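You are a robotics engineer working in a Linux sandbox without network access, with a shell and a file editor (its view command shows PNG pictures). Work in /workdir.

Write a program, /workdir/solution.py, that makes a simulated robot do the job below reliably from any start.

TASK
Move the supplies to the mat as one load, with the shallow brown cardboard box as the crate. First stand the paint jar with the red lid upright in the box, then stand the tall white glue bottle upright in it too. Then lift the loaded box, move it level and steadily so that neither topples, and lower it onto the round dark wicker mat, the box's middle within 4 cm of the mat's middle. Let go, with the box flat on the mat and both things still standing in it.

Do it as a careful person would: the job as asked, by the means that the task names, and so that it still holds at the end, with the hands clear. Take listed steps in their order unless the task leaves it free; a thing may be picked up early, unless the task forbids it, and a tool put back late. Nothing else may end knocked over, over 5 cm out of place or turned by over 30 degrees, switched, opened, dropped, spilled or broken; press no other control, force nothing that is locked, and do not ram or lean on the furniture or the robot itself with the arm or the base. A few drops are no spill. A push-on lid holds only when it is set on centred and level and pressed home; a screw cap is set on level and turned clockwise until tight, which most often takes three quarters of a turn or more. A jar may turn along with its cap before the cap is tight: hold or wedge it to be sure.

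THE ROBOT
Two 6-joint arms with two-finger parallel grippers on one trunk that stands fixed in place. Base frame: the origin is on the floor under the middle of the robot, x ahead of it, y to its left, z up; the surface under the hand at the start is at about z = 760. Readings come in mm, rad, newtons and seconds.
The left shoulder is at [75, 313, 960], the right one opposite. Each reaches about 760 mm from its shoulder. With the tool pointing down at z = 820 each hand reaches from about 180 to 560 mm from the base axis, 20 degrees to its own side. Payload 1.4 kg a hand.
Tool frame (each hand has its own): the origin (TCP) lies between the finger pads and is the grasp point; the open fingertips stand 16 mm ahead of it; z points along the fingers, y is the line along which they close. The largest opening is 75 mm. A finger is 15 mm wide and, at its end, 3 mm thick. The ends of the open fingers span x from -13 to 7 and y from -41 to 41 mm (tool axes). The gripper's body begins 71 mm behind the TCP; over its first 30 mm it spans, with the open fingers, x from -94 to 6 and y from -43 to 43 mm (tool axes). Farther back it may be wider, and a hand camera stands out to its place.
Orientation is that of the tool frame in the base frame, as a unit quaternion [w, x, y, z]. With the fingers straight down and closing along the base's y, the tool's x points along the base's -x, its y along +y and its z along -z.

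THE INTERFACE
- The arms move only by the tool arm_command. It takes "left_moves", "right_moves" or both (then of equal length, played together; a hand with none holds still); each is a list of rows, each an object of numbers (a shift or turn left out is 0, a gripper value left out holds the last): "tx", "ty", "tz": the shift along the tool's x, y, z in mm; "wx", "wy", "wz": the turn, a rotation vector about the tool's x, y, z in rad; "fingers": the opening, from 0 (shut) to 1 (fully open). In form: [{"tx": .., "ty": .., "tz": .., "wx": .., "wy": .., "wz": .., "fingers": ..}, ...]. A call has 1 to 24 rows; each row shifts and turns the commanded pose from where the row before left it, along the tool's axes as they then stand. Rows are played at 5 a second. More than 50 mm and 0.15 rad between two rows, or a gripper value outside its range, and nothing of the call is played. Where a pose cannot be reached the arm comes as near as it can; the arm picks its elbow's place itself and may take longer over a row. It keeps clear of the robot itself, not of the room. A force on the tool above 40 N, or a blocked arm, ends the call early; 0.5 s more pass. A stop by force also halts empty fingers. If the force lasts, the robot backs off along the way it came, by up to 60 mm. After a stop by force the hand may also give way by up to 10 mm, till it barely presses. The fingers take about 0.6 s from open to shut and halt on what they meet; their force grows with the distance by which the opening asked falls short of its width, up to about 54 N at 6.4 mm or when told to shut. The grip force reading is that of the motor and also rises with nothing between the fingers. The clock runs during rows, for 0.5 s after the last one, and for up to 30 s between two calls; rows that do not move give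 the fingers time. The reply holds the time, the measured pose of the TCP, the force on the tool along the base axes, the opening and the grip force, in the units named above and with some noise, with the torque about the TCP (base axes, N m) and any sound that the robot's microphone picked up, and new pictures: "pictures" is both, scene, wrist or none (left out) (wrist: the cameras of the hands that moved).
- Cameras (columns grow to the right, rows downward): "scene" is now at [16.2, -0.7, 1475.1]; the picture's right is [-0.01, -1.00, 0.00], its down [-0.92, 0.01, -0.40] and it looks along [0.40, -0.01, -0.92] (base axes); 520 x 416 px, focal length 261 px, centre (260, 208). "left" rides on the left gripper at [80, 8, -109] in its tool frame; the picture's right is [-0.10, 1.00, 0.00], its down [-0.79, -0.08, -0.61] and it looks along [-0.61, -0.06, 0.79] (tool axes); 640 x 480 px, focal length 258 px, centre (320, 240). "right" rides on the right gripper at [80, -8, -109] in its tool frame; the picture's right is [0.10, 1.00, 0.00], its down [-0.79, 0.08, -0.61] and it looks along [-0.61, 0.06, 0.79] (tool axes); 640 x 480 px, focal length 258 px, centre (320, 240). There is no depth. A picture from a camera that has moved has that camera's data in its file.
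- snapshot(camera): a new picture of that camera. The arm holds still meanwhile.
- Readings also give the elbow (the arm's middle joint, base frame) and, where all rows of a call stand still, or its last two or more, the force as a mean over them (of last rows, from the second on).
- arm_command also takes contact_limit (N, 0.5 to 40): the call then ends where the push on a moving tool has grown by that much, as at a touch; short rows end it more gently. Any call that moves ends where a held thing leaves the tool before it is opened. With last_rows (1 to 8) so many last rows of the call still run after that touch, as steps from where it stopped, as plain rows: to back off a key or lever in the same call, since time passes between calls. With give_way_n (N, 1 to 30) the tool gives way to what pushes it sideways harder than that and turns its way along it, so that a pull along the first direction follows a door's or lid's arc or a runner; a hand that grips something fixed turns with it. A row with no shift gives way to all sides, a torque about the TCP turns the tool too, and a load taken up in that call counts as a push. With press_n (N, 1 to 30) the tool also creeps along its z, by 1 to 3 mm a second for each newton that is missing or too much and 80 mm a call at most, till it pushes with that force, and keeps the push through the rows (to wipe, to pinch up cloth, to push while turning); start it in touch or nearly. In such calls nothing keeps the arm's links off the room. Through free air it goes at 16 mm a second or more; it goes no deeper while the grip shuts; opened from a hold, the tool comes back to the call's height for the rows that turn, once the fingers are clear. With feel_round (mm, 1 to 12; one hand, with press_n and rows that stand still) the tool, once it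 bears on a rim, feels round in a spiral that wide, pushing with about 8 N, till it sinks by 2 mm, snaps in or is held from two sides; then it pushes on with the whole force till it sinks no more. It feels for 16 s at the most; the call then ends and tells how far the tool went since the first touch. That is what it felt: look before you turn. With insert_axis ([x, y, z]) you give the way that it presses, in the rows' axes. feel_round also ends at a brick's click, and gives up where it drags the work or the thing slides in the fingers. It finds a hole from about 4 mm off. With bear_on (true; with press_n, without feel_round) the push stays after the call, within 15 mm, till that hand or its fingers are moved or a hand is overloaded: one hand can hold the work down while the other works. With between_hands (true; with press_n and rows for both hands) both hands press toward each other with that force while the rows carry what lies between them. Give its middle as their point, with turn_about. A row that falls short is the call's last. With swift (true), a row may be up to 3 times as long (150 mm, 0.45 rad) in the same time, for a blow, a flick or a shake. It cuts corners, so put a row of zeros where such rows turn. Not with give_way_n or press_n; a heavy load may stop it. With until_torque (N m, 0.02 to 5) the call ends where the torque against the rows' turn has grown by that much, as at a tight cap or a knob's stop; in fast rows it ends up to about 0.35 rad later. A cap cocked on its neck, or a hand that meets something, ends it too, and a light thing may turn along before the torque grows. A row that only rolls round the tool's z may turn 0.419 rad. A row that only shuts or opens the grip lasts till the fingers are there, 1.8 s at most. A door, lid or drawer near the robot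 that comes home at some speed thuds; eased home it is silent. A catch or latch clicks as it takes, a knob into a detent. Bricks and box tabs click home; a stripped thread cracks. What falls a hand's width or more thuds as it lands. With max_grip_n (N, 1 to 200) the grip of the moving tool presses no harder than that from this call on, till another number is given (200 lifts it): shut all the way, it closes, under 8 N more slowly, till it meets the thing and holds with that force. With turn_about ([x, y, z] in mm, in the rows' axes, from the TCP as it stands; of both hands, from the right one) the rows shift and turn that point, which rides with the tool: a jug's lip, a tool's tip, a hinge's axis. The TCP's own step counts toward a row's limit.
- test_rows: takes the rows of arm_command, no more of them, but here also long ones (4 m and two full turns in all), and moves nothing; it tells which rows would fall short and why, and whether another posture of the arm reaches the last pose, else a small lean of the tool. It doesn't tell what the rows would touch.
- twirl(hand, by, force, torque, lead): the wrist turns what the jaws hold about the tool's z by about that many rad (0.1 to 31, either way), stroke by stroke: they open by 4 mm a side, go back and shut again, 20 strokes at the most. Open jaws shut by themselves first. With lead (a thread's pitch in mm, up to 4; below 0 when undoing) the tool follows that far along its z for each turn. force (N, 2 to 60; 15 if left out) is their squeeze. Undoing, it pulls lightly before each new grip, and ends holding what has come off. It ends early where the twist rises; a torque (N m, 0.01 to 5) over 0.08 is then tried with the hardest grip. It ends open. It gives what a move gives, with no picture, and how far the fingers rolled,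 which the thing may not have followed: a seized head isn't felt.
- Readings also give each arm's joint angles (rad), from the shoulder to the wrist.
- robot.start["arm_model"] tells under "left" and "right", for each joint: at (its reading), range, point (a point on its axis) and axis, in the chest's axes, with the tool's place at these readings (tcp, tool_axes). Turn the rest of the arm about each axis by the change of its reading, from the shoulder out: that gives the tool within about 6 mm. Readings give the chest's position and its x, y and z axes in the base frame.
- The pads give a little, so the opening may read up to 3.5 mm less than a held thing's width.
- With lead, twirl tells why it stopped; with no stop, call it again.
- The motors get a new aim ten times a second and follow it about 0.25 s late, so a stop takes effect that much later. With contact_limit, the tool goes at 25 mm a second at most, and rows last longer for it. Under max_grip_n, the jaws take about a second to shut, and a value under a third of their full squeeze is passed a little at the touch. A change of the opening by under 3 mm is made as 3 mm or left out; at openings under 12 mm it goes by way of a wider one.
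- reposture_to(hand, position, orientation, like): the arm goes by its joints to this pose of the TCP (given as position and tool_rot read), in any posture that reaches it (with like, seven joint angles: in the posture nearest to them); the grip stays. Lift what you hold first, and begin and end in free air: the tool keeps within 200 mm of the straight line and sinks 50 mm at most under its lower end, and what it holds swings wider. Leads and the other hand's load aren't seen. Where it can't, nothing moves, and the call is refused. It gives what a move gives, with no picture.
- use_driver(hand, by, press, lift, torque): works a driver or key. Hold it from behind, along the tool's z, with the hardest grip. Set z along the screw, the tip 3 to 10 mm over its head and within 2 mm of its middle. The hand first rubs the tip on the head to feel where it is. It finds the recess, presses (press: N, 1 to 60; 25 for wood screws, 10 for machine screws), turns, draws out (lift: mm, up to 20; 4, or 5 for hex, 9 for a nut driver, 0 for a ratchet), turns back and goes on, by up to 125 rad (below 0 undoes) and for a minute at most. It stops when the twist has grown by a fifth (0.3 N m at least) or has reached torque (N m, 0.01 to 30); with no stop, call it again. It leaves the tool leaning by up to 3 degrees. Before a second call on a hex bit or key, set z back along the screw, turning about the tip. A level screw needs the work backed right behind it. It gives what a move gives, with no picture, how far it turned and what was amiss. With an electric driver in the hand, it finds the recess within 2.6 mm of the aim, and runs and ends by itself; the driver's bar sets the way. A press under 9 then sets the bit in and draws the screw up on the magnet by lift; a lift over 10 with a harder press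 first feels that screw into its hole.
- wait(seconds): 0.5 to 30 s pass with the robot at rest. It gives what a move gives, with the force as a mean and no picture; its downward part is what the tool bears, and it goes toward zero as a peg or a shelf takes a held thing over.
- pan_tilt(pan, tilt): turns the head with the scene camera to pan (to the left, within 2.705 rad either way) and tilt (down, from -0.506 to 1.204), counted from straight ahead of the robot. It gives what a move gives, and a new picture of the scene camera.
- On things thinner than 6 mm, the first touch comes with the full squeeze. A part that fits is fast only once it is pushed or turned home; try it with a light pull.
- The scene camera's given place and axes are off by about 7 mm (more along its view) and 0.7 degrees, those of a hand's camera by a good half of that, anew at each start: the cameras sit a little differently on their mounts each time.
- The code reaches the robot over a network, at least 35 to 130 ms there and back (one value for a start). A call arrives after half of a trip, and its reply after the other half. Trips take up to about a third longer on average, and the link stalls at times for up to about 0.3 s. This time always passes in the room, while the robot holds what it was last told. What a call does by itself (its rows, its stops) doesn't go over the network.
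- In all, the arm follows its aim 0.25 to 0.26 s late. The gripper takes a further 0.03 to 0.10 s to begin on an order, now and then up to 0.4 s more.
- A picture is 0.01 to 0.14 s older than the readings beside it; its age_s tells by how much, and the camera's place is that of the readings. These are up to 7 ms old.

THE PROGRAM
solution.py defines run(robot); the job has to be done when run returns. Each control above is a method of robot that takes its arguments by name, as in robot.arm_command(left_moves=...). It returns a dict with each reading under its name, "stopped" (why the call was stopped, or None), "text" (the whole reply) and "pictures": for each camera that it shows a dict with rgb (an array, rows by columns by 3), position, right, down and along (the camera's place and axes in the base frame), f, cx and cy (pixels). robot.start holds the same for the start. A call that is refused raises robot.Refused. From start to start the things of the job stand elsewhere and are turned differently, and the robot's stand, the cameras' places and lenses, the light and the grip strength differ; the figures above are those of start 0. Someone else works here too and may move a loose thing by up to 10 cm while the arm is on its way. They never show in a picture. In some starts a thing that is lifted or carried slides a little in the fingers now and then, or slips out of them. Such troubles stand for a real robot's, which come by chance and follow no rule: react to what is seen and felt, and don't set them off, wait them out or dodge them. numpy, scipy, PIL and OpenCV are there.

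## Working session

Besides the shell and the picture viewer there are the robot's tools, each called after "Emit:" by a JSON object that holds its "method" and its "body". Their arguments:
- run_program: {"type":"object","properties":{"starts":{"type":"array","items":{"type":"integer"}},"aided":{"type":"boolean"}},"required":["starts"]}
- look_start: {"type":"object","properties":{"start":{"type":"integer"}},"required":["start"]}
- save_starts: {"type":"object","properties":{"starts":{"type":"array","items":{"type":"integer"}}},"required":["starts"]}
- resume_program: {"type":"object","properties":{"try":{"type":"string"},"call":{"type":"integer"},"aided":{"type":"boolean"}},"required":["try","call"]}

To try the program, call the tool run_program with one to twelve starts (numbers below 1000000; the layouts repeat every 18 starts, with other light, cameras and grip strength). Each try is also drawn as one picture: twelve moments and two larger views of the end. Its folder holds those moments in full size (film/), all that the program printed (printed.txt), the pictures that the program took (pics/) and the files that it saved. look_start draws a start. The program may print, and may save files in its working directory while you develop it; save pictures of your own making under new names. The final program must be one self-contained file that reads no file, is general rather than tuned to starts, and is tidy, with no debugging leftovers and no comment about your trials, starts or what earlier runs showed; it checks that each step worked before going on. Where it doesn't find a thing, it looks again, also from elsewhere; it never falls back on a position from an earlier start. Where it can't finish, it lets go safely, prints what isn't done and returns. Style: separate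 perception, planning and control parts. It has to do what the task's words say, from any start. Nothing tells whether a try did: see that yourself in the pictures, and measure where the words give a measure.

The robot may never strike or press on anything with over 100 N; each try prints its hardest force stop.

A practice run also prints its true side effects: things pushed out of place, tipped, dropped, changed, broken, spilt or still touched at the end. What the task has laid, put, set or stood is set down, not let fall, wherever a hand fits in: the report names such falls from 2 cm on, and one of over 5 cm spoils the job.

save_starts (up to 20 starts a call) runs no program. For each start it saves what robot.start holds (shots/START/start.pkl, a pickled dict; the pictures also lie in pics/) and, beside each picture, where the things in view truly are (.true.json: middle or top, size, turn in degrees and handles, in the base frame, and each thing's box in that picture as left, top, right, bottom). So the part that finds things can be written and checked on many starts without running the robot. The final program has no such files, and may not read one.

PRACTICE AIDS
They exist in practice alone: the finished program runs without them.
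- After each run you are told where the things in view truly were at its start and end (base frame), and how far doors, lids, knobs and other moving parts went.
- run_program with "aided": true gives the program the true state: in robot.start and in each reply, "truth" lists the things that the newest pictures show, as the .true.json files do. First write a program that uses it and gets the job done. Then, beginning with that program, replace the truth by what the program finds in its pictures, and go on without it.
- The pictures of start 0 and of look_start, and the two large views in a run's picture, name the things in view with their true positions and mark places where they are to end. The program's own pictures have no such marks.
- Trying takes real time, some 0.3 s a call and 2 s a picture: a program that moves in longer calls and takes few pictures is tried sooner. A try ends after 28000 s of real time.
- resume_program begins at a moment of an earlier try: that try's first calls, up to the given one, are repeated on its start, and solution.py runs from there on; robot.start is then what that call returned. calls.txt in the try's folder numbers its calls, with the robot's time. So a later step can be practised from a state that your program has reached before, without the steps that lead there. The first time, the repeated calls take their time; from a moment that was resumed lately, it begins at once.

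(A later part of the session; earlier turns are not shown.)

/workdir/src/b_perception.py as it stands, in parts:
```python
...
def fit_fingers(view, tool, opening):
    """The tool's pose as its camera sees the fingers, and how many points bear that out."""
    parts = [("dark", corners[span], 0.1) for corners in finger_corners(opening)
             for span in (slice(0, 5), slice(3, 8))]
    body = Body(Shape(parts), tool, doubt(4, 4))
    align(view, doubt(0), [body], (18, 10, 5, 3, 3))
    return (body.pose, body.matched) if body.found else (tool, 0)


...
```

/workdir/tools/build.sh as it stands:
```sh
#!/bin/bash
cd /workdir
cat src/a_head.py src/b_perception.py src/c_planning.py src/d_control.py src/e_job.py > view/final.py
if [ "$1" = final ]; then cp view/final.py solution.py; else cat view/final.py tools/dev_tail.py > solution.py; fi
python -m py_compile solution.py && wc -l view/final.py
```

Emit:
{"method": "run_program", "body": {"starts": [7,8,9,10,11,12,13,14,15,16,17,19], "aided": true}}

```text
start 7: the program ran to its end; ended at 186 s after 104 calls; force stops 0; side effects: none; picture: runs/008_start7/film.png
truly, at the start (base frame, mm): barn red paint jar middle [536.0, 254.0, 794.0], turned -39.0 degrees; gift box top [490.0, 60.0, 764.0], turned 0.0 degrees; glue bottle middle [498.0, 359.0, 847.0], turned 20.0 degrees; gift box middle [490.0, 60.0, 790.0], turned 0.0 degrees; wicker mat middle [540.0, -250.0, 764.0], turned -90.0 degrees
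truly, at the end (base frame, mm): barn red paint jar middle [469.0, -255.0, 806.0], turned -99.0 degrees; gift box top [532.0, -251.0, 772.0], turned -2.0 degrees; glue bottle middle [572.0, -242.0, 859.0], turned -18.0 degrees; gift box middle [532.0, -251.0, 798.0], turned -2.0 degrees; wicker mat middle [540.0, -250.0, 764.0], turned -90.0 degrees
truly, parts that move: loaded glue stick slides from 0 (shut) to 126 (open) mm: 0 at the start, 0 to 0 on the way, 0 at the end; glue gun trigger turns from 0 (shut) to 17 (open) degrees: -0 at the start, -0 to -0 on the way, -0 at the end
done

start 8: the program ran to its end; ended at 292 s after 153 calls; force stops 0; side effects: none; picture: runs/008_start8/film.png
truly, at the start (base frame, mm): barn red paint jar middle [412.0, 253.0, 794.0], turned -79.0 degrees; gift box top [440.0, 110.0, 764.0], turned 0.0 degrees; glue bottle middle [490.0, 408.0, 847.0], turned 36.0 degrees; gift box middle [440.0, 110.0, 790.0], turned 0.0 degrees; wicker mat middle [490.0, -200.0, 764.0], turned -90.0 degrees; blank plaque middle [635.0, 230.0, 766.0], turned -86.0 degrees; rough plaque middle [630.0, 430.0, 766.0], turned -95.0 degrees; wood offcut middle [645.0, 93.0, 764.0], turned -50.0 degrees
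truly, at the end (base frame, mm): barn red paint jar middle [416.0, -208.0, 806.0], turned -61.0 degrees; gift box top [480.0, -201.0, 772.0], turned -1.0 degrees; glue bottle middle [515.0, -188.0, 859.0], turned 1.0 degrees; gift box middle [480.0, -201.0, 798.0], turned -1.0 degrees; wicker mat middle [490.0, -200.0, 764.0], turned -90.0 degrees
truly, parts that move: loaded glue stick slides from 0 (shut) to 126 (open) mm: 0 at the start, 0 to 0 on the way, 0 at the end; glue gun trigger turns from 0 (shut) to 17 (open) degrees: -0 at the start, -0 to -0 on the way, -0 at the end
setback: the left hand does not see the jar
setback: the left hand does not see the jar
setback: the left hand does not see the jar
setback: the left hand does not see the jar
done

start 9: the program ran to its end; ended at 194 s after 110 calls; force stops 0; side effects: none; picture: runs/008_start9/film.png
truly, at the start (base frame, mm): barn red paint jar middle [339.0, 250.0, 794.0], turned 101.0 degrees; gift box top [420.0, 105.0, 764.0], turned 177.0 degrees; glue bottle middle [497.0, 376.0, 847.0], turned -33.0 degrees; gift box middle [420.0, 105.0, 790.0], turned 177.0 degrees; wicker mat middle [490.0, -200.0, 764.0], turned -90.0 degrees; blank plaque middle [635.0, 230.0, 766.0], turned -86.0 degrees; rough plaque middle [630.0, 430.0, 766.0], turned -95.0 degrees
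truly, at the end (base frame, mm): barn red paint jar middle [426.0, -203.0, 806.0], turned 66.0 degrees; gift box top [489.0, -197.0, 772.0], turned 177.0 degrees; glue bottle middle [527.0, -186.0, 859.0], turned -67.0 degrees; gift box middle [489.0, -197.0, 798.0], turned 177.0 degrees; wicker mat middle [490.0, -200.0, 764.0], turned -90.0 degrees
truly, parts that move: loaded glue stick slides from 0 (shut) to 126 (open) mm: 0 at the start, 0 to 0 on the way, 0 at the end; glue gun trigger turns from 0 (shut) to 17 (open) degrees: -0 at the start, -0 to -0 on the way, -0 at the end
done

start 10: the program ran to its end; ended at 289 s after 156 calls; force stops 0; side effects: paint red is still touched; picture: runs/008_start10/film.png
truly, at the start (base frame, mm): barn red paint jar middle [373.0, 259.0, 794.0], turned 44.0 degrees; gift box top [440.0, 110.0, 764.0], turned 0.0 degrees; glue bottle middle [325.0, 395.0, 847.0], turned -170.0 degrees; gift box middle [440.0, 110.0, 790.0], turned 0.0 degrees; wicker mat middle [490.0, -200.0, 764.0], turned -90.0 degrees; blank plaque middle [635.0, 230.0, 766.0], turned -86.0 degrees; rough plaque middle [630.0, 430.0, 766.0], turned -95.0 degrees
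truly, at the end (base frame, mm): barn red paint jar middle [465.0, 292.0, 794.0], turned 44.0 degrees; gift box top [440.0, 110.0, 764.0], turned 0.0 degrees; glue bottle middle [325.0, 395.0, 847.0], turned -170.0 degrees; gift box middle [440.0, 110.0, 790.0], turned 0.0 degrees; wicker mat middle [490.0, -200.0, 764.0], turned -90.0 degrees; blank plaque middle [635.0, 230.0, 766.0], turned -86.0 degrees; rough plaque middle [630.0, 430.0, 766.0], turned -95.0 degrees; foam brush middle [766.0, 245.0, 766.0], turned 82.0 degrees; sanding block middle [755.0, 450.0, 775.0], turned -82.0 degrees; foam brush middle [815.0, 255.0, 766.0], turned 96.0 degrees; paint dish middle [910.0, 270.0, 775.0], turned -90.0 degrees
setback: the jar has shifted in the fingers
setback: the jar has shifted in the fingers
setback: the jar has shifted in the fingers
setback: the jar has shifted in the fingers
setback: the jar has shifted in the fingers
setback: the jar has shifted in the fingers
setback: the jar has shifted in the fingers
setback: the jar has shifted in the fingers
not done

start 11: the program ran to its end; ended at 181 s after 100 calls; force stops 0; side effects: none; picture: runs/008_start11/film.png
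truly, at the start (base frame, mm): barn red paint jar middle [417.0, 308.0, 794.0], turned -33.0 degrees; gift box top [353.0, 133.0, 764.0], turned -1.0 degrees; glue bottle middle [320.0, 439.0, 847.0], turned -171.0 degrees; gift box middle [353.0, 133.0, 790.0], turned -1.0 degrees; wicker mat middle [440.0, -200.0, 764.0], turned -90.0 degrees; wood offcut middle [569.0, 42.0, 764.0], turned -105.0 degrees; wood offcut middle [595.0, 93.0, 764.0], turned -50.0 degrees; blank plaque middle [585.0, 230.0, 766.0], turned -86.0 degrees; rough plaque middle [580.0, 430.0, 766.0], turned -95.0 degrees
truly, at the end (base frame, mm): barn red paint jar middle [366.0, -201.0, 806.0], turned -73.0 degrees; gift box top [431.0, -197.0, 772.0], turned -1.0 degrees; glue bottle middle [477.0, -180.0, 859.0], turned 135.0 degrees; gift box middle [431.0, -197.0, 798.0], turned -1.0 degrees; wicker mat middle [440.0, -200.0, 764.0], turned -90.0 degrees
truly, parts that move: loaded glue stick slides from 0 (shut) to 126 (open) mm: 0 at the start, 0 to 0 on the way, 0 at the end; glue gun trigger turns from 0 (shut) to 17 (open) degrees: -0 at the start, -0 to -0 on the way, -0 at the end
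done

start 12: the program ran to its end; ended at 277 s after 144 calls; force stops 0; side effects: paint red is still touched; picture: runs/008_start12/film.png
truly, at the start (base frame, mm): barn red paint jar middle [412.0, 358.0, 794.0], turned -51.0 degrees; gift box top [490.0, 110.0, 764.0], turned 0.0 degrees; glue bottle middle [463.0, 456.0, 847.0], turned -144.0 degrees; gift box middle [490.0, 110.0, 790.0], turned 0.0 degrees; wicker mat middle [540.0, -200.0, 764.0], turned -90.0 degrees; blank plaque middle [685.0, 230.0, 766.0], turned -86.0 degrees
truly, at the end (base frame, mm): barn red paint jar middle [403.0, 245.0, 794.0], turned -59.0 degrees; gift box top [490.0, 110.0, 764.0], turned 0.0 degrees; glue bottle middle [463.0, 456.0, 847.0], turned -144.0 degrees; gift box middle [490.0, 110.0, 790.0], turned 0.0 degrees; wicker mat middle [540.0, -200.0, 764.0], turned -90.0 degrees; blank plaque middle [685.0, 230.0, 766.0], turned -86.0 degrees; rough plaque middle [680.0, 430.0, 766.0], turned -95.0 degrees; foam brush middle [816.0, 245.0, 766.0], turned 82.0 degrees
setback: the left hand does not see the box
setback: the jar has shifted in the fingers
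setback: the left hand does not see the jar
setback: the jar has shifted in the fingers
setback: the jar has shifted in the fingers
setback: the jar has shifted in the fingers
setback: the jar has shifted in the fingers
setback: the jar has shifted in the fingers
not done

start 13: the program ran to its end; ended at 190 s after 109 calls; force stops 0; side effects: none; picture: runs/008_start13/film.png
truly, at the start (base frame, mm): barn red paint jar middle [490.0, 163.0, 794.0], turned 89.0 degrees; gift box top [490.0, 10.0, 764.0], turned 0.0 degrees; glue bottle middle [542.0, 294.0, 847.0], turned 94.0 degrees; gift box middle [490.0, 10.0, 790.0], turned 0.0 degrees; wicker mat middle [540.0, -300.0, 764.0], turned -90.0 degrees
truly, at the end (base frame, mm): barn red paint jar middle [470.0, -302.0, 806.0], turned 68.0 degrees; gift box top [533.0, -297.0, 772.0], turned -1.0 degrees; glue bottle middle [572.0, -288.0, 859.0], turned 62.0 degrees; gift box middle [533.0, -297.0, 798.0], turned -1.0 degrees; wicker mat middle [540.0, -300.0, 764.0], turned -90.0 degrees
truly, parts that move: loaded glue stick slides from 0 (shut) to 126 (open) mm: 0 at the start, 0 to 0 on the way, 0 at the end; glue gun trigger turns from 0 (shut) to 17 (open) degrees: -0 at the start, -0 to -0 on the way, -0 at the end
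done

start 14: the program ran to its end; ended at 193 s after 107 calls; force stops 0; side effects: none; picture: runs/008_start14/film.png
truly, at the start (base frame, mm): barn red paint jar middle [418.0, 223.0, 794.0], turned 30.0 degrees; gift box top [440.0, 60.0, 764.0], turned 0.0 degrees; glue bottle middle [482.0, 415.0, 847.0], turned 116.0 degrees; gift box middle [440.0, 60.0, 790.0], turned 0.0 degrees; wicker mat middle [490.0, -250.0, 764.0], turned -90.0 degrees; blank plaque middle [635.0, 180.0, 766.0], turned -86.0 degrees; rough plaque middle [630.0, 380.0, 766.0], turned -95.0 degrees
truly, at the end (base frame, mm): barn red paint jar middle [424.0, -258.0, 806.0], turned 3.0 degrees; gift box top [486.0, -249.0, 772.0], turned -1.0 degrees; glue bottle middle [520.0, -237.0, 859.0], turned 69.0 degrees; gift box middle [486.0, -249.0, 798.0], turned -1.0 degrees; wicker mat middle [490.0, -250.0, 764.0], turned -90.0 degrees
truly, parts that move: loaded glue stick slides from 0 (shut) to 126 (open) mm: 0 at the start, 0 to 0 on the way, 0 at the end; glue gun trigger turns from 0 (shut) to 17 (open) degrees: -0 at the start, -0 to -0 on the way, -0 at the end
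done

start 15: the program ran to its end; ended at 261 s after 146 calls; force stops 0; side effects: none; picture: runs/008_start15/film.png
truly, at the start (base frame, mm): barn red paint jar middle [299.0, 176.0, 794.0], turned 99.0 degrees; gift box top [390.0, 10.0, 764.0], turned 0.0 degrees; glue bottle middle [415.0, 244.0, 847.0], turned -57.0 degrees; gift box middle [390.0, 10.0, 790.0], turned 0.0 degrees; wicker mat middle [440.0, -300.0, 764.0], turned -90.0 degrees; blank plaque middle [585.0, 130.0, 766.0], turned -86.0 degrees; rough plaque middle [580.0, 330.0, 766.0], turned -95.0 degrees; wood offcut middle [595.0, -7.0, 764.0], turned -50.0 degrees; foam brush middle [716.0, 145.0, 766.0], turned 82.0 degrees; sanding block middle [705.0, 350.0, 775.0], turned -82.0 degrees
truly, at the end (base frame, mm): barn red paint jar middle [372.0, -305.0, 806.0], turned 77.0 degrees; gift box top [432.0, -300.0, 772.0], turned -1.0 degrees; glue bottle middle [467.0, -286.0, 859.0], turned -83.0 degrees; gift box middle [432.0, -300.0, 798.0], turned -1.0 degrees; wicker mat middle [440.0, -300.0, 764.0], turned -90.0 degrees
truly, parts that move: loaded glue stick slides from 0 (shut) to 126 (open) mm: 0 at the start, 0 to 0 on the way, 0 at the end; glue gun trigger turns from 0 (shut) to 17 (open) degrees: -0 at the start, -0 to -0 on the way, -0 at the end
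setback: the jar has shifted in the fingers
setback: stopped in row 4 (left hand): the held thing left the tool; the commanded pose i
setback: stopped in row 4 (left hand): the held thing left the tool; the commanded pose i
done

start 16: the program ran to its end; ended at 177 s after 99 calls; force stops 0; side effects: none; picture: runs/008_start16/film.png
truly, at the start (base frame, mm): barn red paint jar middle [474.0, 282.0, 794.0], turned -81.0 degrees; gift box top [440.0, 110.0, 764.0], turned 0.0 degrees; glue bottle middle [424.0, 379.0, 847.0], turned 66.0 degrees; gift box middle [440.0, 110.0, 790.0], turned 0.0 degrees; wicker mat middle [490.0, -200.0, 764.0], turned -90.0 degrees; blank plaque middle [635.0, 230.0, 766.0], turned -86.0 degrees; rough plaque middle [630.0, 430.0, 766.0], turned -95.0 degrees; wood offcut middle [645.0, 93.0, 764.0], turned -50.0 degrees
truly, at the end (base frame, mm): barn red paint jar middle [410.0, -207.0, 806.0], turned -142.0 degrees; gift box top [474.0, -199.0, 772.0], turned -1.0 degrees; glue bottle middle [510.0, -186.0, 859.0], turned 27.0 degrees; gift box middle [474.0, -199.0, 798.0], turned -1.0 degrees; wicker mat middle [490.0, -200.0, 764.0], turned -90.0 degrees
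truly, parts that move: loaded glue stick slides from 0 (shut) to 126 (open) mm: 0 at the start, 0 to 0 on the way, 0 at the end; glue gun trigger turns from 0 (shut) to 17 (open) degrees: -0 at the start, -0 to -0 on the way, -0 at the end
done

start 17: the program ran to its end; ended at 196 s after 108 calls; force stops 0; side effects: none; picture: runs/008_start17/film.png
truly, at the start (base frame, mm): barn red paint jar middle [476.0, 242.0, 794.0], turned -177.0 degrees; gift box top [440.0, 60.0, 764.0], turned 0.0 degrees; glue bottle middle [392.0, 380.0, 847.0], turned -41.0 degrees; gift box middle [440.0, 60.0, 790.0], turned 0.0 degrees; wicker mat middle [490.0, -250.0, 764.0], turned -90.0 degrees
truly, at the end (base frame, mm): barn red paint jar middle [423.0, -252.0, 806.0], turned 127.0 degrees; gift box top [487.0, -246.0, 772.0], turned -2.0 degrees; glue bottle middle [506.0, -231.0, 859.0], turned -87.0 degrees; gift box middle [487.0, -246.0, 798.0], turned -2.0 degrees; wicker mat middle [490.0, -250.0, 764.0], turned -90.0 degrees
truly, parts that move: loaded glue stick slides from 0 (shut) to 126 (open) mm: 0 at the start, 0 to 0 on the way, 0 at the end; glue gun trigger turns from 0 (shut) to 17 (open) degrees: -0 at the start, -0 to -0 on the way, -0 at the end
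done

start 19: the program ran to its end; ended at 185 s after 106 calls; force stops 0; side effects: none; picture: runs/008_start19/film.png
truly, at the start (base frame, mm): barn red paint jar middle [502.0, 238.0, 794.0], turned 70.0 degrees; gift box top [490.0, 60.0, 764.0], turned 0.0 degrees; glue bottle middle [375.0, 310.0, 847.0], turned -82.0 degrees; gift box middle [490.0, 60.0, 790.0], turned 0.0 degrees; wicker mat middle [540.0, -250.0, 764.0], turned -90.0 degrees
truly, at the end (base frame, mm): barn red paint jar middle [473.0, -255.0, 806.0], turned 25.0 degrees; gift box top [536.0, -251.0, 772.0], turned -2.0 degrees; glue bottle middle [578.0, -240.0, 859.0], turned -110.0 degrees; gift box middle [536.0, -251.0, 798.0], turned -2.0 degrees; wicker mat middle [540.0, -250.0, 764.0], turned -90.0 degrees
truly, parts that move: loaded glue stick slides from 0 (shut) to 126 (open) mm: 0 at the start, 0 to 0 on the way, 0 at the end; glue gun trigger turns from 0 (shut) to 17 (open) degrees: -0 at the start, -0 to -0 on the way, -0 at the end
done
```

```bash
cd /workdir; sed -i 's/return (body.pose, body.matched) if body.found else (tool, 0)/return (body.pose, body.matched) if body.matched >= 80 else (tool, 0)/' src/b_perception.py; tools/build.sh; python tools/t_surv.py | grep right | cut -c1-200; for s in 8 10 12; do echo == $s; grep -v bias runs/008_start$s/trace.txt | grep -m1 -B9 PRINT | cut -c1-220; done;  echo == 15; grep -v bias runs/008_start15/trace.txt | grep -B5 PRINT | cut -c1-200 | head -24
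```

```text
1093 view/final.py
     right med [ 2.6  0.3 -1.7] sd [ 0.2  0.2  0.3] fails 0 of 7 [120, 156, 129, 119, 116, 118, 116] [ 2.6  0.3 -2.3]
     right med [-0.6  1.4  1.6] sd [ 0.8  0.4  1.5] fails 0 of 9 [98, 129, 128, 105, 95, 108, 103, 100, 96] [-2.4  2.1  4.6]
     right med [ 0.5 -0.7  0.3] sd [ 1.1  0.2  1.6] fails 0 of 9 [101, 152, 131, 121, 123, 114, 116, 113, 114] [-1.9 -0.8  3.6]
     right med [ 3.2 -0.1 -2.7] sd [ 0.3  0.1  0.5] fails 0 of 8 [127, 164, 142, 118, 129, 132, 130, 122] [ 3.   0.1 -2.4]
     right med [ 2.8 -3.7  4.6] sd [ 0.7  0.1  1.1] fails 1 of 7 [0, 108, 109, 111, 101, 109, 108] [ 3.1 -3.5  4.4]
     right med [ 0.3  1.  -5.5] sd [ 0.3  0.2  0.9] fails 1 of 8 [136, 165, 130, 114, 81, 0, 127, 117] [ 0.4  1.3 -5.5]
     right med [ 1.1 -2.4 -2. ] sd [ 0.5  0.2  1.2] fails 0 of 9 [133, 166, 142, 119, 112, 115, 97, 98, 105] [ 0.8 -2.1 -2. ]
== 8
  6  14.4 l grip (75.0,) w 75.0/0 jar [412. 253.] y-79 t0 z760 | bottle [490. 408.] y36 t0 z760 | box [440. 110.] y0 t0 z760
  7  18.5 l overlook  to [ 293.  182. 1015.] err [-0.4  0.9  0.9] [-0.4 -0.3  0.3] w 75.0/0 b0 
  8       see mat 103/103 [-5. -2.  0.]; box 151/156 [-5. -2.  0.]; jar 37/37 [-3.  1.  0.]; bottle 26/26 [2. 4. 0.]
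  9  23.4 l reach_for to [ 409.  254. 1015.] err [-2.1 -0.9  0. ] [-0.  -0.   0.1] w 75.0/0 b0 
 10       see mat 50/51 [-5.  1.  0.]; box 147/152 [-4.  2.  0.]; jar 50/51 [-3.  3.  0.]
 11  27.0 l reach_for to [409. 256. 863.] err [ 1.5 -0.3  2. ] [ 0.1 -0.2 -0.3] w 75.0/0 b0 
 12       see mat 7/7 [-6.  1.  0.]; box 98/135 [-3.  2.  0.]; jar 68/79 [-3.  3.  0.]
 13  30.0 l reach_for to [409. 256. 812.] err [-0.2  1.1 -0.8] [ 0.1 -0.2 -0.2] w 75.0/0 b0 
 14       see* box 49/106 FIRST {'mat': (0, 0), 'box': (45, 76), 'jar': (42, 76), 'bottle': (0, 0)}
PRINT setback: the left hand does not see the jar
== 10
 14  31.1 l reach_for to [ 456.  250. 1015.] err [-0.9  0.1 -0.9] [ 0.1  0.5 -0. ] w 75.1/0 b0 
 15       see mat 48/50 [ 7. -3.  0.]; box 123/157 [ 5. -6.  0.]; jar 57/57 [ 5. -5.  0.]
 16  34.8 l reach_for to [457. 249. 863.] err [-0.2 -0.8  0.4] [-0.2  0.  -0.1] w 75.1/0 b0 
 17       see mat 11/11 [ 6. -3.  0.]; box 108/148 [ 5. -7.  0.]; jar 61/77 [ 5. -6.  0.]
 18  37.9 l reach_for to [457. 248. 812.] err [-0.9  0.9 -0.6] [ 0.1  0.1 -0. ] w 75.1/0 b0 
 19       see box 85/103 [ 5. -7.  0.]; jar 44/76 [ 5. -5.  0.]
 20  40.6 l grip (0, 40) w 58.1/36 jar [454. 255.] y46 t0 z760 | bottle [325. 395.] y-170 t0 z760 | box [440. 110.] y0 t0 z760
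          slide None
          held [ 3. -6.  0.] lean [0. 0.]
PRINT setback: the jar has shifted in the fingers
== 12
  1   1.4 l rise      to [ 301.  257. 1015.] err [-0.3  0.4 -0.4] [-0.   0.1  0. ] w 75.0/0 b0 
  2   5.2 l survey    to [ 200.  600. 1015.] err [0.7 1.  0.4] [-0.   0.  -0.1] w 75.0/0 b0 
  3   6.5 r rise      to [ 270.  -33. 1015.] err [ 0.3 -1.4 -1.9] [ 0.8 -0.3 -0.1] w 75.0/0 b0 
  4  11.5 r survey    to [ 200. -580. 1015.] err [ 0.2  0.6 -0.3] [-0.  -0.1 -0. ] w 75.0/0 b0 
  5       see mat 79/79 [-18. -16.   0.]; box 65/65 [-19. -17.   0.]; jar 16/16 [-20. -18.   0.]; bottle 10/11 [-22. -20.   0.]
  6  14.7 l grip (75.0,) w 75.0/0 jar [412. 358.] y-51 t0 z760 | bottle [463. 456.] y-144 t0 z760 | box [490. 110.] y0 t0 z760
  7  18.4 l overlook  to [ 301.  217. 1015.] err [-1.2  0.   0.2] [ 0.1 -0.1  0. ] w 75.0/0 b0 
  8       see* jar 11/42; bottle 6/30 FIRST {'mat': (5, 94), 'box': (64, 124), 'jar': (39, 39), 'bottle': (28, 29)}
PRINT setback: the left hand does not see the box
== 15
          held [-2.  6. -1.] lean [-0.1  0.4]
 16  32.7 l bring     to [294. 182. 825.] err [-0.7  1.5 -1.4] [0.1 0.3 0.3] w 58.6/34 b1 jar [298. 179.] y100 t1 z773
 17  34.7 l bring     to [293. 184. 900.] err [-2.3  0.7 -1.7] [0.2 0.3 0. ] w 59.2/33 b1 jar [295. 178.] y96 t0 z811
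          slide None
          held [  3.   6. -52.] lean [-0.1  0.4]
PRINT setback: the jar has shifted in the fingers
 20  38.6 l let_go    to [291. 184. 900.] err [ 0.6 -1.1  0.2] [ 0. -0.  0.] w 59.2/33 b1 jar [295. 177.] y96 t0 z813
 21  40.0 l let_go    to [293. 183. 900.] err [ 0.5 -0.8  1. ] [-0.2 -0.2  0.1] w 59.2/32 b1 jar [297. 176.] y96 t0 z814
   STOPPED stopped in row 4 (left hand): the held thing left the tool; the commanded pose is now the measured one
 22  41.4 l let_go    to [294. 182. 900.] err [ 2.2 -0.5  1.6] [-0.3 -0.7  0. ] w 35.9/0 b1 jar [296. 203.] y106 t0 z760
PRINT setback: stopped in row 4 (left hand): the held thing left the tool; the commanded pose i
--
 70       see mat 25/27 [-2.  5.  0.]; box 134/137 [-4.  0.  0.]
          held [-2.  2. -1.] lean [0.2 0.1]
 71 129.1 l bring     to [409. 243. 921.] err [-2.8  1.7 -4. ] [0.1 0.9 0. ] w 29.0/36 b1 bottle [410. 246.] y-57 t2 z771
   STOPPED stopped in row 4 (left hand): the held thing left the tool; the commanded pose is now the measured one
 72 130.9 l bring     to [406. 245. 996.] err [  2.2  -1.  -24.8] [ 0.  -1.6 -0.1] w 0.0/14 b1 bottle [406. 246.] y-56 t0 z760
PRINT setback: stopped in row 4 (left hand): the held thing left the tool; the commanded pose i
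--
142 252.5 r grip (38.0,) w 38.2/0 jar [ 372. -305.] y77 t0 z772 | bottle [ 467. -286.] y-83 t0 z772 | box [ 432. -300.] y-1 t0 z768
143 254.5 r open_up   to [ 428. -375.  861.] err [-1.7 -0.3 -8.3] [ 0.1  0.8 -0.2] w 38.2/0 b0 
144 256.7 r rise      to [ 426. -375. 1015.] err [-0.5  0.4  2.9] [ 0.  -0.3  0. ] w 38.2/0 b0 
145 260.1 r survey    to [ 200. -580. 1015.] err [-2.   0.9  0.6] [-0.2  0.8  0. ] w 38.2/0 b0 
146       see mat 68/71 [-3.  9.  0.]; box 65/68 [-0.  8.  0.]; jar 16/16 [-2.  9.  0.]; bottle 11/11 [-1.  8.  0.]
```

```bash
cd /workdir; python tools/show.py 008_start8 14 008_start10 19 008_start12 8 008_start15 18
```

```text
(no output)
```

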